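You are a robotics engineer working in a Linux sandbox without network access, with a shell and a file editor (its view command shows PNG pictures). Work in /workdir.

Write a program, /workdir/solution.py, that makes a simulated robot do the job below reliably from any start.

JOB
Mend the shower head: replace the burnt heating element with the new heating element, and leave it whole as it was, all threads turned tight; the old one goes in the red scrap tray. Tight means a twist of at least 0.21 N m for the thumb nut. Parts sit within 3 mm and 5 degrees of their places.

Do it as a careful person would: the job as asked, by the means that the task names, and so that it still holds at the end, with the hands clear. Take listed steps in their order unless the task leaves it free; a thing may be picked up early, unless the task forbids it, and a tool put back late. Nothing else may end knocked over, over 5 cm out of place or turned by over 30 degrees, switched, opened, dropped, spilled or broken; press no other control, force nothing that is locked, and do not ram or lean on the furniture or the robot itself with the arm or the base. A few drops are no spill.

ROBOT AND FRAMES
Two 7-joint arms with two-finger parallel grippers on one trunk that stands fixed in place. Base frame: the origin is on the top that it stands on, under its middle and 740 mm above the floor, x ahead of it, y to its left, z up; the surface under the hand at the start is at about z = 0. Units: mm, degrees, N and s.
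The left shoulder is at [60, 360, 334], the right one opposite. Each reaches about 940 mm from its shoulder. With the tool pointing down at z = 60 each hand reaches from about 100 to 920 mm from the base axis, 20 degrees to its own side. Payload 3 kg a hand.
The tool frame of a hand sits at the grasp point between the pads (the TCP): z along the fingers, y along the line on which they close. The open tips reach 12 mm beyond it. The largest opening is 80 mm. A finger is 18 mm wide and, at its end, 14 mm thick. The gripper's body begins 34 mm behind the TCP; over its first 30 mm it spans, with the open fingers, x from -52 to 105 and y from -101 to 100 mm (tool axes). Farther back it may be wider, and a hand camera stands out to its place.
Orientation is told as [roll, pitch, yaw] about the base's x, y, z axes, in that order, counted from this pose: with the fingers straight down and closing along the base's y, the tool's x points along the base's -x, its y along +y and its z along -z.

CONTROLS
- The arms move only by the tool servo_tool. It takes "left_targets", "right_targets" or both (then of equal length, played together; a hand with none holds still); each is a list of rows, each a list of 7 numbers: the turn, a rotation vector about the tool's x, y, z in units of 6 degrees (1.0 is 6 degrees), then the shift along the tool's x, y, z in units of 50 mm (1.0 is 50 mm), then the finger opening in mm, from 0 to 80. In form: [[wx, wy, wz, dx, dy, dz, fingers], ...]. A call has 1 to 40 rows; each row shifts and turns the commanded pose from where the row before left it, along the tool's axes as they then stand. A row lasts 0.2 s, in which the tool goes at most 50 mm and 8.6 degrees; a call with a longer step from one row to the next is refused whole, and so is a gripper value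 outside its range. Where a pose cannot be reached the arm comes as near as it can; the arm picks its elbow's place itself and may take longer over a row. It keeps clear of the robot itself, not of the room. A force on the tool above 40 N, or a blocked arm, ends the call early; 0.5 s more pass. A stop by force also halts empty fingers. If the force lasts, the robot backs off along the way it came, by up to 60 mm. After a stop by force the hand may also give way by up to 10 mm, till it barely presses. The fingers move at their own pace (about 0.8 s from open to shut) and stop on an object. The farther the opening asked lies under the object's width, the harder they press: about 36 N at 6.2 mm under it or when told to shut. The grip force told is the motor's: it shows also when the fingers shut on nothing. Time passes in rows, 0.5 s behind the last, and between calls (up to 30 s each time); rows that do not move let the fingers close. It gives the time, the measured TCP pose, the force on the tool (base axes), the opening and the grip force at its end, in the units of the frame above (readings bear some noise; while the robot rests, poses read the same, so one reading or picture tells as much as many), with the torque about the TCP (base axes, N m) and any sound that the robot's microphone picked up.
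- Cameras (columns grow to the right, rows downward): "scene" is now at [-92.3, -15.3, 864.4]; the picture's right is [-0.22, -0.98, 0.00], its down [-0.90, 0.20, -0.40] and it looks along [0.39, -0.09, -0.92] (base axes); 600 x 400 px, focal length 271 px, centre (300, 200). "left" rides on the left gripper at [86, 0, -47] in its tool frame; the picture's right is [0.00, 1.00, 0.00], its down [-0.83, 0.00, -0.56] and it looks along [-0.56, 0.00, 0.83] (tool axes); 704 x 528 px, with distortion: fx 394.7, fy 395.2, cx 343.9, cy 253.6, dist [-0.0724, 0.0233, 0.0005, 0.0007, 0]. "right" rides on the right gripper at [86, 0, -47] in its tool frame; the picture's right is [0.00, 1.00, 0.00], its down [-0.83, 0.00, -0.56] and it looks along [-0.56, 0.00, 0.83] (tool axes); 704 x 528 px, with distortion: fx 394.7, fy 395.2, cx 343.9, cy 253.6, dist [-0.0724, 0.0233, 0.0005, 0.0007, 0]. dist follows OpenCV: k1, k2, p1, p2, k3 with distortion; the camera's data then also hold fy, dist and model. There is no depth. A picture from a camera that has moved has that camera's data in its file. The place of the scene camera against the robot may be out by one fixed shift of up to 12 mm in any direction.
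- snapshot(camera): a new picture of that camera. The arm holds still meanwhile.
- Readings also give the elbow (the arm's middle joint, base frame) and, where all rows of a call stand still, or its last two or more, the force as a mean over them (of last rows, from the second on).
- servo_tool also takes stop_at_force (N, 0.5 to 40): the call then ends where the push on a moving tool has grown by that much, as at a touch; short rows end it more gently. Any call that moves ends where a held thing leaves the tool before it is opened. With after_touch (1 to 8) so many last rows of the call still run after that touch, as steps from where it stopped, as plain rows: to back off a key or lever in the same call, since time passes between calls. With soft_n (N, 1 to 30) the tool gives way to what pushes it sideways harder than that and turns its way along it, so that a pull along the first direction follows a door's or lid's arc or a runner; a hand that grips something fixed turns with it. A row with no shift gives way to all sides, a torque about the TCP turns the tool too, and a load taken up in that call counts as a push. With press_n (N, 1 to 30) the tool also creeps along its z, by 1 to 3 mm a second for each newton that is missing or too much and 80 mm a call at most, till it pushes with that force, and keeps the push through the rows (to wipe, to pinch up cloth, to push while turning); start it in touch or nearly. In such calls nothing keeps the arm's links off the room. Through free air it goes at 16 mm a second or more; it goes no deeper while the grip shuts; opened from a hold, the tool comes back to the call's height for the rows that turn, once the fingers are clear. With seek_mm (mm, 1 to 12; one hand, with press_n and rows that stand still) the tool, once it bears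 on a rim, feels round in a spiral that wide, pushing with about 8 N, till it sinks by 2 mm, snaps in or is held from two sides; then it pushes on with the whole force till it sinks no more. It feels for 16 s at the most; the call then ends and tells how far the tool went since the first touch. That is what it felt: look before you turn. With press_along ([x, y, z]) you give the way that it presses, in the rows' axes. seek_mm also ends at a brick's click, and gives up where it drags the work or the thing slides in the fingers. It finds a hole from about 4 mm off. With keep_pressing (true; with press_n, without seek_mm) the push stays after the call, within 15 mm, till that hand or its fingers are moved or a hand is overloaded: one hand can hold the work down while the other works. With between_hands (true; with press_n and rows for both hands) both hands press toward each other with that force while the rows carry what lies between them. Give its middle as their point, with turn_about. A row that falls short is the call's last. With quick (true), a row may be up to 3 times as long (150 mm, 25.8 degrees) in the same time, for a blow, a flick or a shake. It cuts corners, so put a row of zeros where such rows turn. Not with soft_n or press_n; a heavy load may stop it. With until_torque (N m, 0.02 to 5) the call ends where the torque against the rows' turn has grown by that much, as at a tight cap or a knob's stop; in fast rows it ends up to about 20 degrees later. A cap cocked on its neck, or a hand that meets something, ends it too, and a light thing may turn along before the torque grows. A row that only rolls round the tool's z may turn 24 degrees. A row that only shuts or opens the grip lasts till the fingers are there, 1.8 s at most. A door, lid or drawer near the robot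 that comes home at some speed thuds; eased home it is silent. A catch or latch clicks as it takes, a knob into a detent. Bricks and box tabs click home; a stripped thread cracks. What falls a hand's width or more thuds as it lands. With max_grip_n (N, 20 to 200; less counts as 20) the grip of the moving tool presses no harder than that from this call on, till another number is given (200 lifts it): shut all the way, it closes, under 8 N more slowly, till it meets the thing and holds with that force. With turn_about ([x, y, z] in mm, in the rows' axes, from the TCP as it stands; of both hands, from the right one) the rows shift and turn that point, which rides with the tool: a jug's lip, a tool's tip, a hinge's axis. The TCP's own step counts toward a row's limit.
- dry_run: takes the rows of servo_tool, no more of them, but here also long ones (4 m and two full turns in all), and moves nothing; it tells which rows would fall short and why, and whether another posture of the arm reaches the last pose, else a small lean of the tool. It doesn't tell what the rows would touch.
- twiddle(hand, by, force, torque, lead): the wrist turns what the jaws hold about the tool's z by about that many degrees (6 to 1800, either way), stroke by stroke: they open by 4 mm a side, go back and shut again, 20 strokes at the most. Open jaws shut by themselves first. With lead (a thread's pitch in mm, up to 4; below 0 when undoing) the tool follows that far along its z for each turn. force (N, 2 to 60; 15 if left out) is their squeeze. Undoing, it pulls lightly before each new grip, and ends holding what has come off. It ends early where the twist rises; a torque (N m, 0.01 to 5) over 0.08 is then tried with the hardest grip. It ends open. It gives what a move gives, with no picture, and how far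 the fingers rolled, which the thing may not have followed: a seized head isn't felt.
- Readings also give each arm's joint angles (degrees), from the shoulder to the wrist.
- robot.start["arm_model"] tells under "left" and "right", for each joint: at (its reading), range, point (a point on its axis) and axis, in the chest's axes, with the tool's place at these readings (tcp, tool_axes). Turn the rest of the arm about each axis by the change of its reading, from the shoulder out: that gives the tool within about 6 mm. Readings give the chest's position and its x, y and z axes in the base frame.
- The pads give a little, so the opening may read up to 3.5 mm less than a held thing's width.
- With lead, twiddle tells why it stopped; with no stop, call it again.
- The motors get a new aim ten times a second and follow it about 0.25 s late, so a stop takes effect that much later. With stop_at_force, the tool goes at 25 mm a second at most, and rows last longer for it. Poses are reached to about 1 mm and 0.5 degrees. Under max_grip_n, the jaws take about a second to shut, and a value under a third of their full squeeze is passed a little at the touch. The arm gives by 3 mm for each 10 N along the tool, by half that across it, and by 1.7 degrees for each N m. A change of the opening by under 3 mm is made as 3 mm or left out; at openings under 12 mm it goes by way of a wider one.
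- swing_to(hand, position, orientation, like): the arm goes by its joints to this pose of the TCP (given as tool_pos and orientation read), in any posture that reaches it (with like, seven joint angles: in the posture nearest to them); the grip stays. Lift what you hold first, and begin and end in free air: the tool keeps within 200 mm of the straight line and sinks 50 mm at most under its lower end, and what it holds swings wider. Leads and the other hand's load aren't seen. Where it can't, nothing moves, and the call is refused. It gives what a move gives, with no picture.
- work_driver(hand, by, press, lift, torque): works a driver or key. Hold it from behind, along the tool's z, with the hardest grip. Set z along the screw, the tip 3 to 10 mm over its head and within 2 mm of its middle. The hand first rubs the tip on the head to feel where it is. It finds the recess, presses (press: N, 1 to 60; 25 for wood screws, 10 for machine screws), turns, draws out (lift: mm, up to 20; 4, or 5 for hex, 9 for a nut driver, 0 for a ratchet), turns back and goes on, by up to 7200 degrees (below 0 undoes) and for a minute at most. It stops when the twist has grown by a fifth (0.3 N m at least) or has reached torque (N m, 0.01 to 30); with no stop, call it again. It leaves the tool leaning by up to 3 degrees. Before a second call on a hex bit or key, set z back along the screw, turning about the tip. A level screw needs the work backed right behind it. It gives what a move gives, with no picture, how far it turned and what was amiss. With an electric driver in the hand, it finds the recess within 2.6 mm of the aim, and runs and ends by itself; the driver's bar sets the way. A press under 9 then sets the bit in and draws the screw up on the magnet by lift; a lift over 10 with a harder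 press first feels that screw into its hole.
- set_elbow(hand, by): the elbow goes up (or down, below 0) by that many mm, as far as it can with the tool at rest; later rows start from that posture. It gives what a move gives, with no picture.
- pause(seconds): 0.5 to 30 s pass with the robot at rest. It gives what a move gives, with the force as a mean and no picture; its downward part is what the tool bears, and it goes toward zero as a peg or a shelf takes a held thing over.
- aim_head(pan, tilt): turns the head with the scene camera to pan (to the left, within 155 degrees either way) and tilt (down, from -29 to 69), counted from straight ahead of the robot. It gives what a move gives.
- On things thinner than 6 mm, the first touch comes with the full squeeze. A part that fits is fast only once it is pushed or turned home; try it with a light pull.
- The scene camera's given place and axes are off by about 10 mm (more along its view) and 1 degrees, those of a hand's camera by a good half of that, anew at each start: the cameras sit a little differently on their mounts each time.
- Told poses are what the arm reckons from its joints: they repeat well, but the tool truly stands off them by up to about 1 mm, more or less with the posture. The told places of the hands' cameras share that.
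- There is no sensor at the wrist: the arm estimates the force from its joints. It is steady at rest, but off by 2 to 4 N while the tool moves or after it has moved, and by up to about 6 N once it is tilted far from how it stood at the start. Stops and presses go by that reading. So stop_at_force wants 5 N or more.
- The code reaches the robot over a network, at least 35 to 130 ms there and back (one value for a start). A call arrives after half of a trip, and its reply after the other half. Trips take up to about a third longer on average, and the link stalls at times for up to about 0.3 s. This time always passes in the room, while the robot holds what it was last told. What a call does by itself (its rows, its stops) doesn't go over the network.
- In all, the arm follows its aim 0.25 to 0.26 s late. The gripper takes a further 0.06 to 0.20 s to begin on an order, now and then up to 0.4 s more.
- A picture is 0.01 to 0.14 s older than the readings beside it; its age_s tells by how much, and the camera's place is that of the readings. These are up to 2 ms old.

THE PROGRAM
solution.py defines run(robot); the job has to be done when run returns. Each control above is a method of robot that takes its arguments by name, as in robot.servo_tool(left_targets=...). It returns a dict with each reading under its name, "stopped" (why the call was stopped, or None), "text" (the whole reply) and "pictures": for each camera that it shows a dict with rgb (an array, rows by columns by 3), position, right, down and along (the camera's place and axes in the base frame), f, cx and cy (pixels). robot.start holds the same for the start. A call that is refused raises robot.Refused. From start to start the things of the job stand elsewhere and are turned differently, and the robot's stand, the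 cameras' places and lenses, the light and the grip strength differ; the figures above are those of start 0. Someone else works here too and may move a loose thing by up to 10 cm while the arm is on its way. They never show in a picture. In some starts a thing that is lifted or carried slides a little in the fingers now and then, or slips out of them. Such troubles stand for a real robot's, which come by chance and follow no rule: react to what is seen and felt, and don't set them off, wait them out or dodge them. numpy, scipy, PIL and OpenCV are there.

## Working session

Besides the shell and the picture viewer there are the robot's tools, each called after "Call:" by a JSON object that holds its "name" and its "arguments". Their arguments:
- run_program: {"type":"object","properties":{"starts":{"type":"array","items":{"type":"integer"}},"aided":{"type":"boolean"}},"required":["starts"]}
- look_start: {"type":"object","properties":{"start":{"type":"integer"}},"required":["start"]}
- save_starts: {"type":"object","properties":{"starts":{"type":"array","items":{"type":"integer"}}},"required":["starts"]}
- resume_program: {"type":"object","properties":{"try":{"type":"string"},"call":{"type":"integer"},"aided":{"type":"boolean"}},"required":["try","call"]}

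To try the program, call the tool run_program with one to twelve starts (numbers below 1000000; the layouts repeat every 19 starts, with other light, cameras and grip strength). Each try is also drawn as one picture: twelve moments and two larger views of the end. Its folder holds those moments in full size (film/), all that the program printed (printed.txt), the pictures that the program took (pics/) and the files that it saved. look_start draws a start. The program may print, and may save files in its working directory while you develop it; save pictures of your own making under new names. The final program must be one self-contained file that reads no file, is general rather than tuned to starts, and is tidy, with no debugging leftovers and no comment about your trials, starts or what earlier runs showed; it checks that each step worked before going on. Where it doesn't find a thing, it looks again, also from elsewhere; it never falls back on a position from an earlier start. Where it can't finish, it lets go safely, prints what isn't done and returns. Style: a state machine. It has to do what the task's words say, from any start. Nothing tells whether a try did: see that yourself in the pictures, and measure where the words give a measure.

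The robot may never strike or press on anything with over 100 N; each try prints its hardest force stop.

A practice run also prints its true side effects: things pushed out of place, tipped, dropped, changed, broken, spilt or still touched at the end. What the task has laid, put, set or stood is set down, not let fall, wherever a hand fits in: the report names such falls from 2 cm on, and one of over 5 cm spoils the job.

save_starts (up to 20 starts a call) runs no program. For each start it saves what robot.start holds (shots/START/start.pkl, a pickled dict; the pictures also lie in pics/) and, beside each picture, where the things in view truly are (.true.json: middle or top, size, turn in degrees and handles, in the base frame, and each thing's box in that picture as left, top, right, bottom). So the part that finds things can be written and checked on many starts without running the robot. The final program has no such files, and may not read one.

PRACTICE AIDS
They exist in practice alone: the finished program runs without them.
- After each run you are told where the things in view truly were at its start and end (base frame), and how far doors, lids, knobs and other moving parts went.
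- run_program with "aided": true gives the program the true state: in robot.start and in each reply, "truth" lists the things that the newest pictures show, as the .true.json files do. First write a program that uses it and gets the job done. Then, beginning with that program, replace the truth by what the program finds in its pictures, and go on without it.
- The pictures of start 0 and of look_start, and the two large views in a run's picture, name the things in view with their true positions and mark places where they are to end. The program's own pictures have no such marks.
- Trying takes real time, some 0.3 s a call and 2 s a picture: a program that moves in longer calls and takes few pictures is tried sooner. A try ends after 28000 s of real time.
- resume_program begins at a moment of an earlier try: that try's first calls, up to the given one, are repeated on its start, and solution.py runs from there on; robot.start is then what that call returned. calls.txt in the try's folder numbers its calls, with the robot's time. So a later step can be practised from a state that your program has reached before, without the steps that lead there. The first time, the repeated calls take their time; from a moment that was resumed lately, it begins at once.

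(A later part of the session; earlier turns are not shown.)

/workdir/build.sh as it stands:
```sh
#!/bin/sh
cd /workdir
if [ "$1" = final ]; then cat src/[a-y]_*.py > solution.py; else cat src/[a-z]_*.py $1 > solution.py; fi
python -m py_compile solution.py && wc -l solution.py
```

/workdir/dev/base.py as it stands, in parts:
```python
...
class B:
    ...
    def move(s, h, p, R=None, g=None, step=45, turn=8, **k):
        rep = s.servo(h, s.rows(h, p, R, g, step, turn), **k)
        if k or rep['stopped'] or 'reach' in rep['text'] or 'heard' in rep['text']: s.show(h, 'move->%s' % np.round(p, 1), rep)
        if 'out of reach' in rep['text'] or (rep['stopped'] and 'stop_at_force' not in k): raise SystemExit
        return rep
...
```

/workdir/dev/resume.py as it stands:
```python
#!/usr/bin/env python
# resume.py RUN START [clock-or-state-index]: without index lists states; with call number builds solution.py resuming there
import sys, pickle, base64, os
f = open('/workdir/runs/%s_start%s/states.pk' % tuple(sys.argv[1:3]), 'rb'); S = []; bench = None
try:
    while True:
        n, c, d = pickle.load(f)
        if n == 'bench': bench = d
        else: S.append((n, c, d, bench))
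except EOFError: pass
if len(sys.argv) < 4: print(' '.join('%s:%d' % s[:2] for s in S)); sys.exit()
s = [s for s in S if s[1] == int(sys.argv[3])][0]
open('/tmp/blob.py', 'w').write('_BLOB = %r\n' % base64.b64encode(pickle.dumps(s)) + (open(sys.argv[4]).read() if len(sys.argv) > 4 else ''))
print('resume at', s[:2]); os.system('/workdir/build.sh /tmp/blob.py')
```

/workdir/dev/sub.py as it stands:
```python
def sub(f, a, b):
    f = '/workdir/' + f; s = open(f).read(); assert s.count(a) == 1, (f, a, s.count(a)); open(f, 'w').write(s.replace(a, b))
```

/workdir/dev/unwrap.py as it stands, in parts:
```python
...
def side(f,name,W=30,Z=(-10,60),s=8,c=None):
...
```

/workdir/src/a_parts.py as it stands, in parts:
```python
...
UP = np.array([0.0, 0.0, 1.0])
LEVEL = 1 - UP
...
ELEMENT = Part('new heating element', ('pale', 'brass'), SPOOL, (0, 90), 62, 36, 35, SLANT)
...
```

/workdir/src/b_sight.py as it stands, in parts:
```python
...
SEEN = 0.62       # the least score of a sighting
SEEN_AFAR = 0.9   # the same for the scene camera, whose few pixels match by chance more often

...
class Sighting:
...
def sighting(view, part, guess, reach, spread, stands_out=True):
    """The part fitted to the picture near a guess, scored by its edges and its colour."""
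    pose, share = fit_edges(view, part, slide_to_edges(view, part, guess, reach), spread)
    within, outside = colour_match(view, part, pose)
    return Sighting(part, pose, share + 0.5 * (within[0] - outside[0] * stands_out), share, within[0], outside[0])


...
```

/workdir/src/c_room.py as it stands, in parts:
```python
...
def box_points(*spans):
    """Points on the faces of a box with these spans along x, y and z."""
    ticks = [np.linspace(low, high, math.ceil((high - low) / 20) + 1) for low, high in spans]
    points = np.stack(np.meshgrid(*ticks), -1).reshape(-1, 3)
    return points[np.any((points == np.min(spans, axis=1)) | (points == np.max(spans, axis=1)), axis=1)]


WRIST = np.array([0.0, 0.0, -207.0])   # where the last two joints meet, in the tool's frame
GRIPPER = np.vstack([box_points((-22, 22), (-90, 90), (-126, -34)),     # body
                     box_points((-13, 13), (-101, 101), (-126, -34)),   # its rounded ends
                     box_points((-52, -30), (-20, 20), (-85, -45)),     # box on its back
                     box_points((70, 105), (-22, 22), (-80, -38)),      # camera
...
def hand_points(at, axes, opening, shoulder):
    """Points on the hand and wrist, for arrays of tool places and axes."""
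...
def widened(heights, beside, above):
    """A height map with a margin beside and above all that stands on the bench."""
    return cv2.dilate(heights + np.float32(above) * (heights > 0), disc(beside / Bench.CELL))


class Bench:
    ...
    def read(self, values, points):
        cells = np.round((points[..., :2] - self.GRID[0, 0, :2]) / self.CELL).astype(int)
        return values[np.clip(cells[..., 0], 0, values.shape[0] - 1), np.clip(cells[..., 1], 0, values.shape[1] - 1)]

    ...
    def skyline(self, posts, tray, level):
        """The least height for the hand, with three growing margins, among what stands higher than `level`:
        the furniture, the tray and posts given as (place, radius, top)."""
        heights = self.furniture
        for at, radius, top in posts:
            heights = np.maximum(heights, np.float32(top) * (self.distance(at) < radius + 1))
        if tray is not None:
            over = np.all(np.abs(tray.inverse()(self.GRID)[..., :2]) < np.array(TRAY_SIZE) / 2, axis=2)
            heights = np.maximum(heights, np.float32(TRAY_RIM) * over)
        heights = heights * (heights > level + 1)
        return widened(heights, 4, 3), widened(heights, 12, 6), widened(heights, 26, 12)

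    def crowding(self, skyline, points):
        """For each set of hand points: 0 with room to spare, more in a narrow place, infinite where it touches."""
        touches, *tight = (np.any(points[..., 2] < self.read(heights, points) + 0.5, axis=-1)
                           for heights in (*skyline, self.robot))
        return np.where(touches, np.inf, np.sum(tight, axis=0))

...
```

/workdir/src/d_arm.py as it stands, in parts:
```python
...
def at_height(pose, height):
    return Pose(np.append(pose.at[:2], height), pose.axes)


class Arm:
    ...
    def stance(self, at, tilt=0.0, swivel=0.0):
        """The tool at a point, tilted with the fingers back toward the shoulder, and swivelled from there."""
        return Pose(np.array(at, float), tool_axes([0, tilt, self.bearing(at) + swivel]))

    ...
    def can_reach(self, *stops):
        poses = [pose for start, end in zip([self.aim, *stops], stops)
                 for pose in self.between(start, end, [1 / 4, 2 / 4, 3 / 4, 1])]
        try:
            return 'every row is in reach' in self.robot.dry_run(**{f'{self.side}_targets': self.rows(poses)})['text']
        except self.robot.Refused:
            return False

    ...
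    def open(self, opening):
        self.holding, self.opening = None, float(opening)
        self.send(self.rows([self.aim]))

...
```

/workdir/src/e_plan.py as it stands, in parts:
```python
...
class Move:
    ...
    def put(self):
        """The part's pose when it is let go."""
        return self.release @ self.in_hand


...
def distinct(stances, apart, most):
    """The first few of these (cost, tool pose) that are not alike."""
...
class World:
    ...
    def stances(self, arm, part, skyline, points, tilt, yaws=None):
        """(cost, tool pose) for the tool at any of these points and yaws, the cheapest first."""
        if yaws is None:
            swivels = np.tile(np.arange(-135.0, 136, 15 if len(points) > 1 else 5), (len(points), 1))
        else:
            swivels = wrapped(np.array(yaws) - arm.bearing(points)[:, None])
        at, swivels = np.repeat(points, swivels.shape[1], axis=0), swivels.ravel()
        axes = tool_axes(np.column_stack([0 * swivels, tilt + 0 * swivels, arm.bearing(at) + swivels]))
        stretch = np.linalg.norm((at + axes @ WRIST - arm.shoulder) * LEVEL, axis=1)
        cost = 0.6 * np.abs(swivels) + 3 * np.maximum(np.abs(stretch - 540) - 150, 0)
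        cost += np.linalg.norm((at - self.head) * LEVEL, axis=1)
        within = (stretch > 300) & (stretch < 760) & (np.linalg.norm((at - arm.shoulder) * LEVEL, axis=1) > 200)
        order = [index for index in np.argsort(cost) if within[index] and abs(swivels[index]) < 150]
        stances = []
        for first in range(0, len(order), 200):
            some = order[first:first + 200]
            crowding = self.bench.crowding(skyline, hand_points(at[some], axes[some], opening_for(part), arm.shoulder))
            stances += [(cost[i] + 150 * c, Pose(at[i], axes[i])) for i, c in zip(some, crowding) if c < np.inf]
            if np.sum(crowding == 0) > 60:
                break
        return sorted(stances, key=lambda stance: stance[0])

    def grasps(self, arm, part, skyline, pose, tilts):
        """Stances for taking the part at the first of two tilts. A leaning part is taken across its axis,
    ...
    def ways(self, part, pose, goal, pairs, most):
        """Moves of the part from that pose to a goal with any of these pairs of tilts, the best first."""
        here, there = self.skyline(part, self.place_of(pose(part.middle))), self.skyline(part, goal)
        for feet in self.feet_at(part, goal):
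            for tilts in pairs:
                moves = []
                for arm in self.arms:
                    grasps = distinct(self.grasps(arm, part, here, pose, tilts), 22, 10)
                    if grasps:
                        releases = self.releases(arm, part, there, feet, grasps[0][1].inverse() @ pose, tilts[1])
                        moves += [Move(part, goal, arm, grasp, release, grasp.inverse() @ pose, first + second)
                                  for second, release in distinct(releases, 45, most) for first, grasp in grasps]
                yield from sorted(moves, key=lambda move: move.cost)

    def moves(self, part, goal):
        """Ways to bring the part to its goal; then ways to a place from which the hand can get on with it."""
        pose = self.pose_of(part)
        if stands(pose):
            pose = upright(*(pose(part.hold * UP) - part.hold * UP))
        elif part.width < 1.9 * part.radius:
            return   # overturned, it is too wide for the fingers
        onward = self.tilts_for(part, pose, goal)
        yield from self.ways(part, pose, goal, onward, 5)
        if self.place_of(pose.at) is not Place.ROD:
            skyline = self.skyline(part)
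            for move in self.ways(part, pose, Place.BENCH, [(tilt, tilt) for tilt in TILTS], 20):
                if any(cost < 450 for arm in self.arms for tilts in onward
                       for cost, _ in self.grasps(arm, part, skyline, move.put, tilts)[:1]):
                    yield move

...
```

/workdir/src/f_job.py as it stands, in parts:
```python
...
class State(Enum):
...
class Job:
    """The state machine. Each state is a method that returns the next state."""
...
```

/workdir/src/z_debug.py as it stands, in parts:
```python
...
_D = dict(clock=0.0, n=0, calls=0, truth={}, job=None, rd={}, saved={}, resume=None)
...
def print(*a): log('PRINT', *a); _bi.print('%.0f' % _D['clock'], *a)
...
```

```bash
cd /workdir; grep -h " best" runs/041_start[26]/log.txt | sed 's/  */ /g' | cut -c1-190; echo; dev/lg 041 2 690 776 150 | grep -v "^.* l [0-9]* p.*gap 43\|max_grip_n" | tail -42
```

```text
 52.3 #39 best ting element [331.8 361.9 21. ] lean 0 0.99(0.61 0.76 0.01) | [514.5 446.8 21. ] lean 0 0.69(0.46 0.80 0.33) TRUE [328.0, 359.0, 21.0] foot 0.0 tilt 0
 85.9 #53 best end cap [ 310.7 -140.4 8.9] lean 0 1.16(0.66 1.00 0.00) | [ 310.9 -140.3 10. ] lean 90 0.90(0.42 0.95 0.00) TRUE [309.0, -140.0, 9.0] foot 0.0 tilt 0
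 219.2 #122 best thumb nut [ 231.6 -141.1 5.9] lean 0 1.01(0.51 0.99 0.00) | [ 228.2 -133.5 15.6] lean 90 0.68(0.24 0.89 0.01) TRUE [230.0, -141.0, 6.0] foot 0.0 tilt 0
 260.7 #141 best spray head [271.3 239.2 32. ] lean 0 0.96(0.48 0.97 0.01) | [272. 236.5 32. ] lean 180 0.56(0.14 0.85 0.01) TRUE [271.0, 240.0, 32.0] foot 0.0 tilt 0
 307.3 #174 best ilter screen [332. 537.7 8. ] lean 0 1.14(0.66 0.97 0.00) | [331.8 538.1 8. ] lean 180 0.82(0.33 0.98 0.00) TRUE [331.0, 538.0, 8.0] foot 0.0 tilt 0
 348.1 #193 best ts seal ring [ 129.9 -100.4 28. ] lean 0 1.21(0.72 0.98 0.00) | [130.5 -98.3 28. ] lean 180 0.80(0.33 0.94 0.00) TRUE [129.0, -100.0, 24.0] foot 0.0 tilt 0
 390.7 #212 best ting element [ 271. -257.4 25. ] lean 0 1.10(0.62 0.96 0.00) | [ 271.6 -253.6 21.5] lean 90 0.69(0.42 0.56 0.01) TRUE [270.0, -257.0, 25.0] foot 4.0 tilt 0
 401.7 #220 best ting element [328.6 358.8 21. ] lean 0 1.04(0.82 0.44 0.00) | [330.3 362.5 17.5] lean 90 0.61(0.44 0.34 0.00) TRUE [328.0, 359.0, 21.0] foot 0.0 tilt 0
 444.4 #235 best ting element [220.9 39.6 82.7] lean 0 0.99(0.54 0.91 0.73) | [221.3 39.1 127.6] lean 1 0.62(0.41 0.80 0.38) TRUE [220.0, 40.0, 83.0] foot 62.0 tilt 0
 456.7 #243 best ts seal ring [ 129.9 -100.4 28. ] lean 0 1.19(0.70 0.99 0.00) | [130.7 -98.2 28. ] lean 180 0.80(0.33 0.93 0.00) TRUE [129.0, -100.0, 24.0] foot 0.0 tilt 0
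 495.3 #258 best ts seal ring [221.1 39.7 89.8] lean 0 1.03(0.60 0.85 0.91) | [221.2 40.2 153. ] lean 0 0.55(0.32 0.90 0.44) TRUE [220.0, 40.0, 86.0] foot 62.0 tilt 0
 507.6 #266 best ilter screen [331.9 537.7 8. ] lean 0 1.16(0.67 0.97 0.00) | [331.9 538.3 8. ] lean 180 0.84(0.36 0.96 0.00) TRUE [331.0, 538.0, 8.0] foot 0.0 tilt 0
 548.9 #283 best ilter screen [220.8 40.1 126. ] lean 0 1.08(0.59 0.98 0.00) | [221.3 40.4 129.1] lean 1 1.03(0.55 0.97 0.00) TRUE [220.0, 40.0, 126.0] foot 118.0 tilt 0
 560.9 #291 best spray head [271.6 239.1 32. ] lean 0 0.95(0.46 0.98 0.00) | [271.6 239.2 32. ] lean 180 0.64(0.23 0.83 0.00) TRUE [271.0, 240.0, 32.0] foot 0.0 tilt 0
 596.5 #305 best spray head [221.1 38.7 120. ] lean 0 0.92(0.45 0.93 0.00) | [219.3 37.3 122.3] lean 1 0.87(0.40 0.93 0.00) TRUE [220.0, 40.0, 120.0] foot 88.0 tilt 0
 608.0 #312 best thumb nut [ 231.6 -141.2 5.9] lean 0 0.98(0.49 0.98 0.00) | [ 228.6 -133.5 15.6] lean 90 0.65(0.21 0.87 0.00) TRUE [230.0, -141.0, 6.0] foot 0.0 tilt 0
 733.5 #392 best thumb nut [221.6 40. 157.4] lean 0 1.01(0.51 1.00 0.00) | [219.8 40.9 160.6] lean 0 0.90(0.40 0.99 0.00) TRUE [220.0, 40.0, 158.0] foot 152.0 tilt 0
 745.2 #399 best end cap [ 310.5 -140.2 8.9] lean 0 1.11(0.61 1.00 0.00) | [ 310.1 -141.2 10. ] lean 90 0.90(0.53 0.92 0.18) TRUE [309.0, -140.0, 9.0] foot 0.0 tilt 0
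 770.3 #412 best end cap [221.2 39.6 174.5] lean 0 1.12(0.66 0.92 0.00) | [220.4 41.3 177.1] lean 1 1.03(0.58 0.90 0.00) TRUE [220.0, 40.0, 175.0] foot 166.0 tilt 0
 60.7 #39 best ting element [ 247.4 -209.4 21. ] lean 0 0.96(0.57 0.81 0.03) | [ 565.5 -516.8 21. ] lean 0 0.75(0.52 0.83 0.37) TRUE [250.0, -211.0, 21.0] foot 0.0 tilt 0
 95.4 #53 best end cap [ 310.4 -280.1 8.9] lean 0 1.10(0.61 0.98 0.00) | [ 309.7 -276.5 10. ] lean 90 0.88(0.41 0.93 0.00) TRUE [310.0, -280.0, 9.0] foot 0.0 tilt 0
 232.8 #122 best thumb nut [110.1 -99.3 5.9] lean 0 0.99(0.49 1.00 0.00) | [107. -93.4 15.6] lean 90 0.67(0.23 0.91 0.03) TRUE [109.0, -100.0, 6.0] foot 0.0 tilt 0
 277.6 #141 best spray head [450.7 240.2 32. ] lean 0 0.95(0.47 0.96 0.00) | [450.7 240.2 32. ] lean 180 0.61(0.21 0.81 0.00) TRUE [451.0, 240.0, 32.0] foot 0.0 tilt 0
 316.0 #160 best ilter screen [288.3 81.6 8. ] lean 0 1.22(0.72 1.00 0.00) | [288.8 82.1 8. ] lean 180 0.84(0.37 0.94 0.00) TRUE [288.0, 81.0, 8.0] foot 0.0 tilt 0
 357.2 #179 best ts seal ring [169.7 20. 28. ] lean 0 1.27(0.78 0.99 0.00) | [169.8 19.9 28. ] lean 180 0.88(0.40 0.96 0.00) TRUE [169.0, 19.0, 24.0] foot 0.0 tilt 0
 399.2 #198 best ting element [ 311.8 -401.2 25. ] lean 0 1.17(0.67 1.00 0.00) | [ 307.7 -400.6 21.5] lean 90 0.90(0.61 0.59 0.00) TRUE [312.0, -402.0, 25.0] foot 4.0 tilt 0
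 413.1 #216 best ting element [ 249.7 -210.5 21. ] lean 0 1.25(0.82 0.86 0.00) | [ 251.5 -216.5 17.5] lean 90 0.64(0.36 0.56 0.01) TRUE [250.0, -211.0, 21.0] foot 0.0 tilt 0
 449.4 #230 best ting element [ 270.7 -110.1 82.7] lean 0 1.00(0.55 0.89 0.74) | [ 288.5 -160.3 17.5] lean 90 0.68(0.32 0.97 0.26) TRUE [270.0, -111.0, 83.0] foot 62.0 tilt 0
 462.2 #238 best ts seal ring [169.8 20.1 28. ] lean 0 1.27(0.79 0.96 0.00) | [169.8 20.1 28. ] lean 180 0.91(0.42 0.98 0.00) TRUE [169.0, 19.0, 24.0] foot 0.0 tilt 0
 503.0 #253 best ts seal ring [ 269.7 -109.6 89.5] lean 0 0.97(0.54 0.85 0.95) | [234.2 -12.7 23.5] lean 90 0.56(0.27 0.68 0.10) TRUE [270.0, -110.0, 86.0] foot 62.0 tilt 0
 515.1 #261 best ilter screen [288.2 81.6 8. ] lean 0 1.23(0.73 1.00 0.00) | [288.2 82.6 8. ] lean 180 0.84(0.36 0.94 0.00) TRUE [288.0, 81.0, 8.0] foot 0.0 tilt 0
 541.8 #272 best ilter screen [ 269.9 -109.2 125.5] lean 0 1.19(0.69 1.00 0.00) | [ 269.3 -109.6 132. ] lean 0 1.03(0.54 0.98 0.00) TRUE [270.0, -110.0, 126.0] foot 118.0 tilt 0
 551.4 #280 best spray head [450.8 240.2 32. ] lean 0 0.94(0.46 0.96 0.00) | [449.4 242.7 32. ] lean 180 0.56(0.16 0.81 0.00) TRUE [451.0, 240.0, 32.0] foot 0.0 tilt 0
 583.4 #292 best spray head [ 270. -110.2 120. ] lean 0 0.95(0.47 0.96 0.00) | [ 268.3 -109. 122.2] lean 1 0.87(0.39 0.95 0.00) TRUE [270.0, -111.0, 120.0] foot 88.0 tilt 0
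 595.7 #299 best thumb nut [110. -99.1 5.9] lean 0 0.94(0.44 1.00 0.00) | [104.9 -91.2 15.6] lean 90 0.64(0.24 0.87 0.06) TRUE [109.0, -100.0, 6.0] foot 0.0 tilt 0
 700.0 #355 best thumb nut [ 270.6 -109.1 157.9] lean 0 1.00(0.50 0.99 0.00) | [ 268.8 -107.6 160.8] lean 0 0.86(0.40 0.92 0.00) TRUE [270.0, -110.0, 158.0] foot 152.0 tilt 0
 715.3 #362 best end cap [ 310.3 -279.8 8.9] lean 0 1.10(0.60 1.00 0.00) | [ 308.3 -280.7 10. ] lean 90 0.85(0.46 0.85 0.07) TRUE [310.0, -280.0, 9.0] foot 0.0 tilt 0
 748.3 #377 best end cap [ 270.2 -109.5 174.9] lean 0 1.18(0.71 0.95 0.00) | [ 269.1 -107. 180.8] lean 0 0.83(0.42 0.83 0.00) TRUE [270.0, -110.0, 175.0] foot 166.0 tilt 0

 713.1 #375 l 1 p [220.2,40.2,164.1] o [-0.1,-0.2,-66.2] F [-2.8,-0.8,-0.7] Tz 0.2 gap 29.3 
 713.9 #376 l 1 p [220.4,40.3,163.8] o [0.0,-0.2,-69.4] F [0.8,1.1,-0.7] Tz 0.16 gap 29.3 
 714.7 #377 l 1 p [220.4,40.3,163.8] o [0.0,-0.2,-72.2] F [-2.4,2.1,2.7] Tz 0.14 gap 29.3 
 715.5 #378 l 1 p [220.4,40.3,163.8] o [0.0,-0.2,-75.3] F [-1.6,2.5,1.9] Tz 0.18 gap 29.3 
 716.3 #379 l 1 p [220.4,40.3,163.8] o [0.0,-0.2,-78.3] F [-1.8,0.8,0.2] Tz 0.19 gap 29.3 
 724.2 #384 l 12 {'until_torque': 0.35} p [219.8,39.6,164.1] o [0.0,-0.2,-158.6] F [-0.5,-0.9,1.2] Tz 0.32 gap 30.2 stopped in row 12 (left hand): the
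 730.5 #389 l 1 p [220.3,39.9,164.4] o [-0.5,0.0,-20.2] F [0.4,-0.7,-0.7] Tz 0.82 gap 29.3 
 730.5 #389 LET_GO thumb nut
 731.7 #390 l 1 p [220.3,39.8,164.3] o [-0.3,0.1,-21.3] F [-0.5,-0.2,-0.2] Tz 0.15 gap 48.4 
 733.5 #391 l 6 p [219.8,40.2,238.8] o [-0.3,0.1,-21.4] F [-1.1,0.2,-0.2] Tz 0.1 gap 48.4 
 733.5 #392 best thumb nut [221.6 40. 157.4] lean 0 1.01(0.51 1.00 0.00) | [219.8 40.9 160.6] lean 0 0.90(0.40 0.99 0.00) TRUE [220.0,40.0,158.0] foot
 733.5 #392 LOOK_ROUND thumb nut
 737.1 #394 l 14 p [379.9,360.8,540.0] o [0.0,0.0,-0.2] F [-0.6,0.6,-0.5] Tz 0.08 gap 80.0 
 738.0 #395 swing l [380.2,360.3,539.7] [0.5,-40.4,-0.3,125.0,-0.3,95.5,0.0] 
 738.0 #396 CHOOSE 
 738.0 #397 move end cap ROD left [ 310.7 -140.4 14. ] [ 0. 20.] -> [221.3 39.6 180. ] [0. 0.] cost 456 cpu 0.1
 738.0 #397 APPROACH end cap
 745.2 #398 l 25 p [310.4,-140.6,89.2] o [-0.2,0.1,-43.4] F [-0.2,0.7,-0.4] Tz 0.33 gap 37.4 
 745.2 #399 best end cap [ 310.5 -140.2 8.9] lean 0 1.11(0.61 1.00 0.00) | [ 310.1 -141.2 10. ] lean 90 0.90(0.53 0.92 0.18) TRUE [309.0,-140.0,9.0] f
 745.2 #399 GRASP end cap
 749.6 #400 l 17 {'saf': 10} p [310.8,-140.5,25.1] o [-0.2,0.1,-43.4] F [-0.4,0.5,0.1] Tz 0.29 gap 37.4 
 751.3 #401 l 6 {'saf': 10} p [310.5,-140.3,14.4] o [-0.2,0.1,-43.3] F [-1.1,-0.3,-0.4] Tz 0.26 gap 37.4 
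 752.3 #402 CARRY end cap
 754.1 #403 l 6 p [310.3,-140.0,26.6] o [-0.2,0.1,-43.3] F [-0.2,0.3,0.4] Tz 0.18 gap 18.6 
 756.9 #404 l 11 p [310.6,-140.2,205.7] o [-0.2,0.1,-43.3] F [-0.3,0.6,-1.7] Tz 0.06 gap 18.6 
 759.0 #405 l 8 p [220.4,39.7,204.5] o [0.2,0.0,-63.3] F [-1.2,0.3,-2.0] Tz 0.17 gap 18.6 
 759.0 #405 FIT end cap
 760.4 #406 l 4 p [220.4,40.1,200.1] o [0.2,0.0,-63.3] F [0.5,1.5,-0.7] Tz 0.25 gap 18.6 
 763.4 #407 l 15 {'saf': 6.0} p [220.6,39.5,181.7] o [0.2,0.1,-63.4] F [0.3,-0.4,0.7] Tz 0.19 gap 18.6 
 763.4 #407 PRESS end cap
 764.8 #408 l 4 p [220.7,39.8,181.7] o [0.2,-0.1,-63.3] F [-0.2,-2.7,0.0] Tz 0.17 gap 18.6 
 767.5 #409 l 22 {'saf': 16} p [220.7,39.2,180.5] o [0.1,0.1,-63.4] F [0.1,-1.1,-3.6] Tz 0.2 gap 18.6 heard: snap
 767.5 #409 LET_GO end cap
 768.5 #410 l 1 p [220.7,40.1,181.6] o [0.1,0.1,-63.4] F [0.0,0.6,-1.5] Tz 0.2 gap 36.5 
 770.3 #411 l 6 p [220.4,40.0,256.8] o [0.1,0.1,-63.4] F [0.1,0.8,-0.9] Tz 0.09 gap 36.5 
 770.3 #412 best end cap [221.2 39.6 174.5] lean 0 1.12(0.66 0.92 0.00) | [220.4 41.3 177.1] lean 1 1.03(0.58 0.90 0.00) TRUE [220.0,40.0,175.0] foot 
 770.3 #412 LOOK_ROUND end cap
 774.3 #414 l 13 p [379.3,361.9,539.6] o [-0.4,-0.1,-0.1] F [0.1,-0.7,-1.6] Tz 0.12 gap 79.2 
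 775.0 #415 swing l [380.3,360.5,539.7] [0.5,-40.5,-0.3,125.1,-0.4,95.4,0.1] 
 775.0 #416 CHOOSE 
 775.0 #416 FINISH 
 775.0 #416 PRINT The shower head is mended,and the burnt element lies in the scrap tray.
```

```bash
cd /workdir; dev/lg 041 11 385 412 250 | grep -v " dry " | tail; dev/lg 041 11 400 412 250 | grep " dry " | cut -c1-200 | awk 'NR%4==1' | head -12;  echo; dev/lg 041 4 370 460 200 | grep -v " dry \|swing"
```

```text
 403.8 #205 best ting element [ 258.2 -157.3 25. ] lean 0 1.29(0.79 1.00 0.00) | [ 262. -157.5 21.5] lean 90 0.77(0.46 0.62 0.01) TRUE [258.0,-158.0,25.0] foot 4.0 tilt 0
 403.8 #205 LOOK_ROUND burnt heating element
 405.9 #206 l 5 p [258.0,-157.7,224.9] o [0.0,47.0,-39.0] F [-0.4,-0.8,0.4] Tz -0.14 gap 52.2 
 410.3 #208 l 19 p [378.6,360.8,539.9] o [-0.1,0.1,-0.1] F [1.3,-1.2,-1.3] Tz 0.12 gap 80.1 
 411.1 #209 swing l [379.6,360.0,540.1] [0.2,-40.5,0.0,125.0,-0.1,95.6,0.0] 
 411.1 #210 CHOOSE 
 411.1 #286 PRINT no hand can get at the element
 411.1 #286 GIVE_UP 
 411.1 #286 PRINT Given up: no hand can get at the element.
 411.1 #286 PRINT Not in the head: element,core,filter screen,spray head,thumb nut,end cap
 411.1 #211 dry r right hand would fall short: row 8,9,10,11,12,13,14,15,16,17,18,19,20,21 (row 8: the arm would meet the other arm; short by 101.0 mm and 14.0 degre
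 411.1 #215 dry r right hand would fall short: row 8,9,10,11,12,13,14,15,16,17,18,19,20 (row 8: the arm would meet the other arm; short by 119.0 mm and 21.0 degrees; 
 411.1 #219 dry r right hand would fall short: row 8,9,10,11,12,13,14,15,16,17,18,19,20,21,22,23,24 (row 8: the arm would meet the other arm; short by 103.0 mm an
 411.1 #223 dry r right hand would fall short: row 8,9,10,11,12,13,14,15,16,17,18,19,20,21,22,23,24 (row 8: the arm would meet the robot's body; short by 98.0 mm 
 411.1 #227 dry l left hand would fall short: row 8,9,10,11,12,13,14,15,16 (row 8: the arm would meet the robot's body; short by 16.0 mm and 5.0 degrees; another posture 
 411.1 #231 dry r right hand would fall short: row 8,9,10,11,12,13,14,15,16,17,18,19,20,21,22,23,24 (row 8: the arm would meet the other arm; short by 91.0 mm and
 411.1 #235 dry r right hand would fall short: row 8,9,10,11,12,13,14,15,16,17,18,19,20,21,22,23,24 (row 8: the arm would meet the other arm; short by 45.0 mm and
 411.1 #239 dry r right hand would fall short: row 8,9,10,11,12,13,14,15,16,17,19,20,21,22,23,24 (row 8: the arm would meet the other arm; short by 59.0 mm and 3.0
 411.1 #243 dry r right hand would fall short: row 8,9,10,11,12,13,14,15,16,17,18,19,20,21,22,23,24 (row 8: the arm would meet the other arm; short by 56.0 mm and
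 411.1 #247 dry r right hand would fall short: row 8,9,10,11,12,13,14,15,16,17,18 (row 8: the arm would meet the other arm; short by 71.0 mm and 16.0 degrees; another p
 411.1 #251 dry r right hand would fall short: row 8,9 (row 8: the arm would meet the other arm; short by 38.0 mm and 2.0 degrees; another posture of the arm reaches the last po
 411.1 #255 dry r right hand would fall short: row 8,9,10,11,12,13,14,15,16,17,18,19 (row 8: the arm would meet the other arm; short by 80.0 mm and 12.0 degrees; anoth

 372.4 #194 r 10 p [381.7,-359.2,540.6] o [0.0,0.1,0.1] F [-1.1,0.3,-1.4] Tz 0.08 gap 79.9 
 373.2 #196 CHOOSE 
 373.2 #217 move element ROD left [167.8 171.5 36. ] [ 47. -25.] -> [269.2 39. 98. ] [47. 0.] cost 571 cpu 0.2
 373.2 #217 APPROACH element
 379.9 #218 l 21 p [165.8,172.1,110.9] o [-0.1,47.0,-85.3] F [-0.7,-1.8,0.8] Tz -0.09 gap 51.8 
 379.9 #219 best ting element [169.8 168.9 21. ] lean 0 1.30(0.82 0.98 0.00) | [172.2 164.1 17.5] lean 90 0.67(0.37 0.61 0.01) TRUE [170.0,170.0,21.0] foot 0.0 tilt 0
 379.9 #219 GRASP element
 384.3 #220 l 17 {'saf': 10} p [167.5,168.9,46.0] o [0.0,46.8,-85.3] F [-0.3,-2.5,2.3] Tz -0.09 gap 51.8 
 385.7 #221 l 6 {'saf': 10} p [168.5,168.9,44.7] o [0.7,46.5,-84.8] F [-2.0,-1.2,3.0] Tz -0.24 gap 51.8 
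 385.7 #221 PRINT element: the fingers met something on the way down
 385.7 #221 BACK_OFF element
 386.5 #222 l 1 p [168.1,169.3,44.8] o [0.5,46.7,-84.9] F [-1.9,-0.7,3.7] Tz -0.2 gap 51.8 
 386.5 #222 LOOK_ROUND element
 388.4 #223 l 7 p [169.3,168.4,224.3] o [0.0,46.9,-85.4] F [-2.6,-1.0,0.5] Tz -0.35 gap 51.8 
 392.1 #225 l 15 p [384.0,358.2,539.3] o [0.1,0.6,0.2] F [0.6,-1.0,0.2] Tz 0.05 gap 79.9 
 392.9 #227 CHOOSE 
 392.9 #227 SEARCH 
 397.5 #231 r 17 p [167.2,47.6,250.7] o [0.0,29.9,75.3] F [1.0,-1.1,0.4] Tz -0.22 gap 79.9 
 397.5 #232 best ting element [169.2 167.6 21. ] lean 0 1.13(0.69 0.89 0.00) | [167.7 168. 17.5] lean 90 0.86(0.48 0.77 0.00) TRUE [170.0,170.0,21.0] foot 0.0 tilt 0
 397.5 #232 CHOOSE 
 401.9 #234 r 16 p [379.6,-360.7,540.7] o [-0.2,0.2,0.0] F [-0.7,0.2,-1.1] Tz 0.14 gap 79.9 
 402.7 #256 move element BENCH right [169.2 167.6 36. ] [0. 0.] -> [110. 100. 36.] [ 0. 15.] cost 492 cpu 0.3
 402.7 #256 APPROACH element
 410.7 #257 r 27 p [169.5,167.4,110.3] o [-0.1,0.0,78.3] F [-1.5,0.1,0.8] Tz 0.04 gap 52.1 
 410.7 #258 best ting element [168.6 166.9 21. ] lean 0 0.94(0.53 0.83 0.00) | [170.6 169.3 17.5] lean 90 0.76(0.40 0.72 0.00) TRUE [170.0,170.0,21.0] foot 0.0 tilt 0
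 410.7 #258 GRASP element
 415.1 #259 r 17 {'saf': 10} p [169.1,167.9,45.8] o [0.0,0.0,78.3] F [-0.2,-0.7,0.2] Tz 0.22 gap 52.1 
 416.9 #260 r 6 {'saf': 10} p [169.4,167.8,35.9] o [-0.1,0.0,78.3] F [-1.2,-0.3,0.5] Tz 0.1 gap 52.1 
 417.9 #261 r 1 {'max_grip_n': 200} p [169.5,167.8,35.9] o [0.0,0.0,78.3] F [-1.3,-0.3,0.5] Tz 0.07 gap 33.5 
 417.9 #261 CARRY element
 419.7 #262 r 6 p [168.8,167.5,47.4] o [-0.1,0.0,78.3] F [-1.2,-0.1,-2.1] Tz 0.08 gap 33.5 
 421.3 #263 r 5 p [169.0,167.6,65.8] o [-0.1,0.0,78.3] F [-0.9,1.0,-2.0] Tz 0.23 gap 33.5 
 422.8 #264 r 5 p [110.7,100.6,65.7] o [0.0,0.1,98.8] F [0.4,0.6,-1.0] Tz 0.05 gap 33.5 
 422.8 #264 SET_DOWN element
 424.2 #265 r 4 {'saf': 8} p [110.6,100.4,51.2] o [0.0,0.0,98.8] F [-1.0,0.0,1.2] Tz 0.16 gap 33.5 
 426.9 #266 r 14 {'saf': 6.0} p [110.0,100.4,35.6] o [0.0,0.0,98.8] F [-1.6,0.1,0.8] Tz 0.28 gap 33.5 
 426.9 #266 LET_GO element
 428.0 #267 r 1 p [109.9,100.4,35.6] o [0.0,0.0,98.8] F [-1.7,0.5,0.5] Tz 0.29 gap 51.6 
 429.8 #268 r 6 p [110.6,100.1,110.9] o [0.0,0.0,98.8] F [-0.9,-0.3,-0.8] Tz 0.14 gap 51.6 
 429.8 #269 best ting element [109. 100.1 21. ] lean 0 0.93(0.47 0.91 0.00) | [109. 102.8 17.5] lean 90 0.80(0.41 0.80 0.01) TRUE [111.0,103.0,21.0] foot 0.0 tilt 0
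 429.8 #269 LOOK_ROUND element
 431.9 #270 r 5 p [109.8,100.3,224.5] o [0.0,0.0,98.8] F [-0.5,0.7,-2.3] Tz 0.16 gap 51.6 
 436.3 #272 r 19 p [380.5,-360.1,539.6] o [0.2,0.1,-0.2] F [0.2,1.2,-1.4] Tz 0.25 gap 79.4 
 437.3 #274 CHOOSE 
 437.3 #305 move element ROD left [109. 100.1 36. ] [47. 25.] -> [269.2 39. 98. ] [47. 0.] cost 636 cpu 0.2
 437.3 #305 APPROACH element
 444.4 #306 l 21 p [108.1,100.3,111.0] o [0.0,47.3,-54.3] F [-0.6,-2.9,1.0] Tz -0.14 gap 51.8 
 444.4 #307 best ting element [110.1 101.8 21. ] lean 0 1.32(0.82 1.00 0.00) | [213.3 121.9 17.5] lean 90 0.50(0.24 0.52 0.01) TRUE [111.0,103.0,21.0] foot 0.0 tilt 0
 444.4 #307 GRASP element
 448.8 #308 l 17 {'saf': 10} p [109.9,101.3,45.3] o [0.0,47.3,-54.3] F [0.3,-1.4,0.7] Tz -0.01 gap 51.8 
 450.6 #309 l 6 {'saf': 10} p [110.9,101.2,40.0] o [1.1,46.4,-53.2] F [-0.4,-1.8,1.7] Tz -0.11 gap 51.8 
 450.6 #309 PRINT element: the fingers met something on the way down
 450.6 #309 BACK_OFF element
 451.4 #310 l 1 p [110.2,100.7,40.9] o [0.5,46.5,-53.6] F [-0.3,-0.6,4.9] Tz -0.02 gap 51.8 
 451.4 #310 LOOK_ROUND element
 453.5 #311 l 7 p [112.9,101.2,225.1] o [-0.1,46.9,-54.1] F [-0.9,-0.9,1.6] Tz -0.13 gap 51.8 
 457.2 #313 l 15 p [386.5,358.9,538.1] o [0.2,0.8,-0.4] F [0.7,-0.9,0.6] Tz -0.17 gap 79.9 
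 458.0 #315 CHOOSE 
 458.0 #315 SEARCH 
```

```bash
cd /workdir; cat > /tmp/p.py <<'EOF'
def _choose(self):
    w = self.world; _D['job'] = self
    pose = w.loose[ELEMENT]; sky = w.skyline(ELEMENT); print(pose.at, [(p.name[-6:], q.at) for p, q in w.loose.items()])
    for arm in self.arms:
        for tilt in (-25, 0, 18, 32, 47, 60):
            out = ''
            for sw in range(-120, 121, 15):
                g = arm.stance(pose.at + 36 * UP, tilt, sw)
                c = w.bench.crowding(sky, hand_points(g.at[None], g.axes[None], 52, arm.shoulder))[0]
                st = np.linalg.norm((g(WRIST) - arm.shoulder) * LEVEL)
                ok = [arm.can_reach(*s) for s in ([at_height(g, 225), g], [at_height(g, 120), g])]
                out += ' %s%s%s%s' % ('-Y'[ok[0]], '-y'[ok[1]], 'X' if c == np.inf else '%d' % c, ' ' if st > 300 else 's')
            print(arm.side[0], '%3d' % tilt, out)
    return State.END
Job.choose = _choose
EOF
dev/resume.py 041 11 210 /tmp/p.py
```

```text
1575 solution.py
resume at ('choose', 210)
```

Call:
{"name": "resume_program", "arguments": {"try": "041_start11", "call": 210, "aided": true}}

```text
start 11: the program ran to its end; ended at 440 s after 408 calls; force stops 0; side effects: none; picture: runs/042_start11/film.png
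truly, at the start (base frame, mm): heating element middle [84.0, 156.0, 21.0], turned -111.0 degrees; spray head middle [220.0, 140.0, 120.0], turned -90.0 degrees; thumb nut middle [220.0, 140.0, 158.0], turned -90.0 degrees; end cap middle [220.0, 140.0, 175.0], turned -90.0 degrees; scrap top [270.0, -160.0, 4.0], turned -90.0 degrees; washer tin middle [590.0, 600.0, 159.0], turned -90.0 degrees; grease tin middle [590.0, 730.0, 139.0], turned -90.0 degrees; shower leaflet middle [501.0, 130.0, 133.0], turned -97.0 degrees; putty tin middle [590.0, -380.0, 146.0], turned -90.0 degrees
truly, at the end (base frame, mm): heating element middle [84.0, 156.0, 21.0], turned -111.0 degrees; heating chamber middle [149.0, -20.0, 24.0], turned -106.0 degrees; seal ring middle [150.0, -20.0, 52.0], turned -106.0 degrees; filter screen middle [310.0, 417.0, 8.0], turned 9.0 degrees; spray head middle [388.0, -300.0, 32.0], turned -147.0 degrees; thumb nut middle [251.0, -17.0, 6.0], turned 38.0 degrees; end cap middle [250.0, 321.0, 9.0], turned -12.0 degrees; burnt heating element middle [258.0, -158.0, 25.0], turned -80.0 degrees; scrap top [270.0, -160.0, 4.0], turned -90.0 degrees; putty tin middle [590.0, -380.0, 146.0], turned -90.0 degrees
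0 [ 82.9 160.8  -0. ] [('lement', array([ 82.9, 160.8,  -0. ])), ('nd cap', array([252.5, 326.3,   0. ])), ('mb nut', array([256.2, -18.4,  -0. ])), ('y head', array([ 390.4, -305.2,    0. ])), ('screen', array([309.8, 417.1,  -0. ])), ('l ring', array([150.5, -19.9,  -0. ])), ('lement', array([ 258.2, -157.3,    4. ]))]
0 l -25  YyXs --Xs --Xs --Xs --Xs --Xs --Xs --Xs --Xs --2s --1s --1s --1s --1s --1s --1s Y-1s
0 l   0  --Xs --Xs --Xs --Xs --2s --Xs --Xs --Xs --Xs --Xs --2s --1s --2s --1s --1s --2s --2s
0 l  18  --2s --2s --2s --2s --2s --3s YyXs YyXs YyXs YyXs Yy3s --2s --3s --3s --3s --3s --Xs
0 l  32  --1s --1s --1s --1s Yy1s Yy2s YyX  YyX  YyX  YyX  YyX  YyXs YyXs YyXs --Xs --Xs --Xs
0 l  47  --1s --1s -y1s Yy1s --1  --1  --3  YyX  YyX  YyX  YyX  YyX  YyX  YyXs --Xs --Xs --Xs
0 l  60  --1s --1s Yy1s --1  --1  --1  --3  --X  YyX  YyX  YyX  YyX  YyX  YyX  YyXs --Xs --Xs
0 r -25  --1  --1  --1  --1  --1  -y2  Yy3  YyX  -yX  -yX  YyX  YyX  YyX  YyX  -yX  --X  --X 
0 r   0  Yy1  -y2  --1  --2  -y1  -y3  -yX  YyX  YyX  YyX  Yy3  Yy3  -yX  -yX  --X  --X  -yX 
0 r  18  Yy3  Yy3  --3  --3  --2  --X  --X  --X  --X  --X  --2  --2  --2  --2  --2  --2  -y2 
0 r  32  YyX  YyX  YyX  --X  --X  --X  --X  --X  --X  --3  --2  --1  --1  --1  --1  --1  -y1 
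0 r  47  YyX  YyX  YyX  --X  --X  --X  --X  --X  --X  --2  --1  --1  --1  --1  --1  --1  --1 
0 r  60  YyX  YyX  YyX  --X  --X  --X  --X  --X  --X  --2  --1  --1  --1  --1  --1  --1  --1
```

```bash
cd /workdir; python - <<'EOF'
exec(open('dev/sub.py').read())
A,B,C,D,E,F=['src/'+n+'.py' for n in ('a_parts','b_sight','c_room','d_arm','e_plan','f_job')]
sub(C,"ticks = [np.linspace(low, high, math.ceil((high - low) / 20) + 1)","ticks = [np.linspace(low, high, math.ceil((high - low) / 15) + 1)")
sub(C,'''GRIPPER = np.vstack([box_points((-22, 22), (-90, 90), (-126, -34)),     # body
                     box_points((-13, 13), (-101, 101), (-126, -34)),   # its rounded ends
''','''GRIPPER = np.vstack([box_points((-21, 21), (-101, 101), (-126, -34)),   # body
                     box_points((-31, 31), (-50, 50), (-126, -85)),     # its thicker middle
''')
sub(C,"widened(heights, 4, 3), widened(heights, 12, 6)","widened(heights, 6, 4), widened(heights, 14, 7)")
sub(E,"within = (stretch > 300) & (stretch < 760) & (np.linalg.norm((at - arm.shoulder) * LEVEL, axis=1) > 200)","within = (stretch > 230) & (stretch < 760) & (np.linalg.norm((at - arm.shoulder) * LEVEL, axis=1) > 170)")
sub(E,"grasps = distinct(self.grasps(arm, part, here, pose, tilts), 22, 10)","grasps = distinct(self.grasps(arm, part, here, pose, tilts), 20, 25)")
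sub(E,'''                if any(cost < 450 for arm in self.arms for tilts in onward''','''                easy = 100 + math.dist(move.put.at[:2], self.head[:2])
                if any(cost < easy for arm in self.arms for tilts in onward''')
EOF
./build.sh; python dev/t5.py; python dev/t9.py 'runs/032_*/my*.pkl' cap,nut,spray,filter 2>&1 | grep -v "true 0 " | cut -c1-150
```

```text
1560 solution.py
0|Lca 276|Lnu 191|Rhe 209|Lsc 288|Lri 184|Rel 305|Rel 275|Lri 181|Lsc 288|Rhe 209|Lnu 188|Lca 276|4.4
1|Rca 237|Rnu 170|Rhe 466|Lsc 223|Lri 167|Rel 321|Rel 315|Lri 167|Lsc 223|Rhe 466|Rnu 170|Rca 237|4.5
2|Lca 360|Rnu 219|Rhe 215|Rsc 358|Lri 193|Rel 384|Lel 507|Lri 193|Rsc 358|Rhe 215|Rnu 213|Lca 498|4.8
3|Rca 311|Lnu 286|Lhe 637|Rsc 285|Lri 193|Rel 362|Rel 584|Lri 193|Rsc 285|Lhe 634|Lnu 283|Rca 311|5.0
4|Lca 258|Lnu 195|Rhe 212|Lsc 230|Lri 184|Rel 312|Rel 333|Lri 181|Lsc 230|Rhe 212|Lnu 189|Lca 255|4.4
5|Rca 218|Rnu 219|Rhe 606|Rsc 358|Lri 193|Rel 370|Rel 289|Lri 193|Rsc 358|Rhe 606|Rnu 219|Rca 215|5.8
6|Lca 326|Lnu 330|Lhe 393|Rsc 191|Rri 167|Rel 294|Lel 372|Rri 167|Rsc 191|Lhe 393|Lnu 246|Lca 326|3.7
7|Rca 191|Rnu 216|Rhe 537|Lsc 312|Lri 176|Rel 347|Rel 372|Lri 176|Lsc 307|Rhe 537|Rnu 216|Rca 191|5.5
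8|Lca 223|Lnu 189|Lhe 355|Rsc 301|Rri 170|Rel 302|Rel 365|Rri 170|Rsc 301|Lhe 355|Lnu 189|Lca 220|3.8
9|Rca 202|Rnu 212|Rhe 592|Rsc 330|Lri 193|Lel 378|Lel 453|Lri 193|Rsc 330|Rhe 592|Rnu 209|Rca 202|5.4
10|Rca 221|Lnu 191|Rhe 209|Rsc 334|Lri 184|Rel 309|Rel 321|Lri 181|Rsc 334|Rhe 206|Lnu 188|Rca 215|4.5
11|Rca 275|Rnu 164|Rhe 635|Lsc 386|Lri 213|Lel 323|Rel 319|Lri 213|Lsc 386|Rhe 635|Rnu 164|Rca 275|5.8
12|Lca 326|Lnu 232|Lhe 411|Rsc 196|Rri 170|Rel 299|Rel 454|Rri 170|Rsc 193|Lhe 411|Lnu 232|Lca 326|3.3
13|Rca 213|Lnu 179|Rhe 503|Lsc 296|Rri 197|Rel 314|Lel 385|Rri 191|Lsc 296|Rhe 503|Lnu 179|Rca 213|5.1
14|Lca 199|Lnu 180|Lhe 411|Rsc 216|Rri 197|Rel 313|Lel 309|Rri 191|Rsc 213|Lhe 411|Lnu 177|Lca 199|4.9
15|Lca 246|Lnu 210|Lhe 348|Rsc 330|Rri 174|Rel 301|Rel 346|Rri 174|Rsc 180|Lhe 348|Lnu 210|Lca 240|3.8
16|Lca 281|Lnu 190|Lhe 348|Rsc 260|Lri 209|Lel 365|Rel 205|Lri 209|Rsc 260|Lhe 348|Lnu 190|Lca 275|6.1
17|Rca 235|Lnu 191|Lhe 423|Rsc 247|Lri 184|Rel 317|Rel 366|Lri 181|Rsc 247|Lhe 423|Lnu 188|Rca 385|4.8
18|Lca 232|Lnu 179|Lhe 208|Rsc 259|Rri 267|Rel 308|Rel 251|Rri 267|Rsc 256|Lhe 208|Lnu 179|Lca 229|4.7
032_start1/my015_ nd cap d326 true 180 err 0.7  0:1.17(0.68 0.98) 90:0.99(0.61 0.77) 141:0.88(0.57 0.62) 180:1.29(0.80 0.98) 0.3s
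032_start1/my018_ mb nut d322 true 90 err 6.7 WRONG 0:0.50(0.25 0.49) 90:0.79(0.47 0.65) 0.1s
032_start12/my013 nd cap d342 true 141 err 1.4  0:0.75(0.44 0.61) 90:0.97(0.59 0.76) 141:1.15(0.68 0.92) 180:0.76(0.44 0.64) 0.6s
032_start12/my022 nd cap d346 true 86 err 42.2 WRONG 0:0.40(0.23 0.33) 90:0.79(0.58 0.42) 141:0.36(0.17 0.38) 180:0.38(0.23 0.29) 0.6s
032_start12/my022 screen d344 true 180 err 1.4  0:0.74(0.27 0.93) 180:1.00(0.52 0.97) 0.0s
032_start13/my013 nd cap d323 true 141 err 0.9  0:0.87(0.51 0.73) 90:0.77(0.31 0.92) 141:1.31(0.81 1.00) 180:0.85(0.51 0.69) 0.3s
032_start13/my016 mb nut d452 true 90 err 1.9  0:0.72(0.38 0.68) 90:0.97(0.52 0.91) 0.1s
032_start14/my016 nd cap d326 true 180 err 0.8  0:1.20(0.71 0.98) 90:0.77(0.35 0.84) 141:0.91(0.59 0.65) 180:1.26(0.77 0.99) 0.3s
032_start14/my019 mb nut d187 true 90 err 1.7  0:0.48(0.29 0.38) 90:0.70(0.32 0.77) 0.1s
032_start16/my018 mb nut d319 true 90 err 0.7  0:0.56(0.36 0.39) 90:0.72(0.38 0.69) 0.1s
032_start16/my021 y head d380 true 180 err 15.9 WRONG 0:0.46(0.16 0.60) 90:0.53(0.21 0.63) 180:0.55(0.23 0.64) 0.2s
032_start2/my016_ nd cap d425 true 86 err 1.1  0:0.85(0.45 0.81) 90:1.03(0.60 0.86) 141:0.98(0.50 0.95) 180:0.77(0.38 0.78) 0.3s
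032_start2/my016_ mb nut d328 true 90 err 1.8  0:0.36(0.18 0.35) 90:0.93(0.50 0.85) 0.1s
032_start3/my013_ nd cap d323 true 180 err 0.7  0:1.15(0.66 0.97) 90:0.80(0.43 0.73) 141:0.85(0.58 0.54) 180:1.24(0.75 0.99) 0.3s
```

```bash
cd /workdir; python - <<'EOF'
exec(open('dev/sub.py').read())
A,B,C,D,E,F=['src/'+n+'.py' for n in ('a_parts','b_sight','c_room','d_arm','e_plan','f_job')]
sub(B,'''SEEN_AFAR = 0.9 ''','''SEEN_AFAR = 0.7 ''')
sub(B,'''    return Sighting(part, pose, share + 0.5 * (within[0] - outside[0] * stands_out), share, within[0], outside[0])
''','''    doubt = 0.15 if 'pale' in part.colours else 0   # much else in the room is pale
    return Sighting(part, pose, share + 0.5 * (within[0] - outside[0] * stands_out) - doubt, share, within[0], outside[0])
''')
EOF
./build.sh
```

```text
1561 solution.py
```

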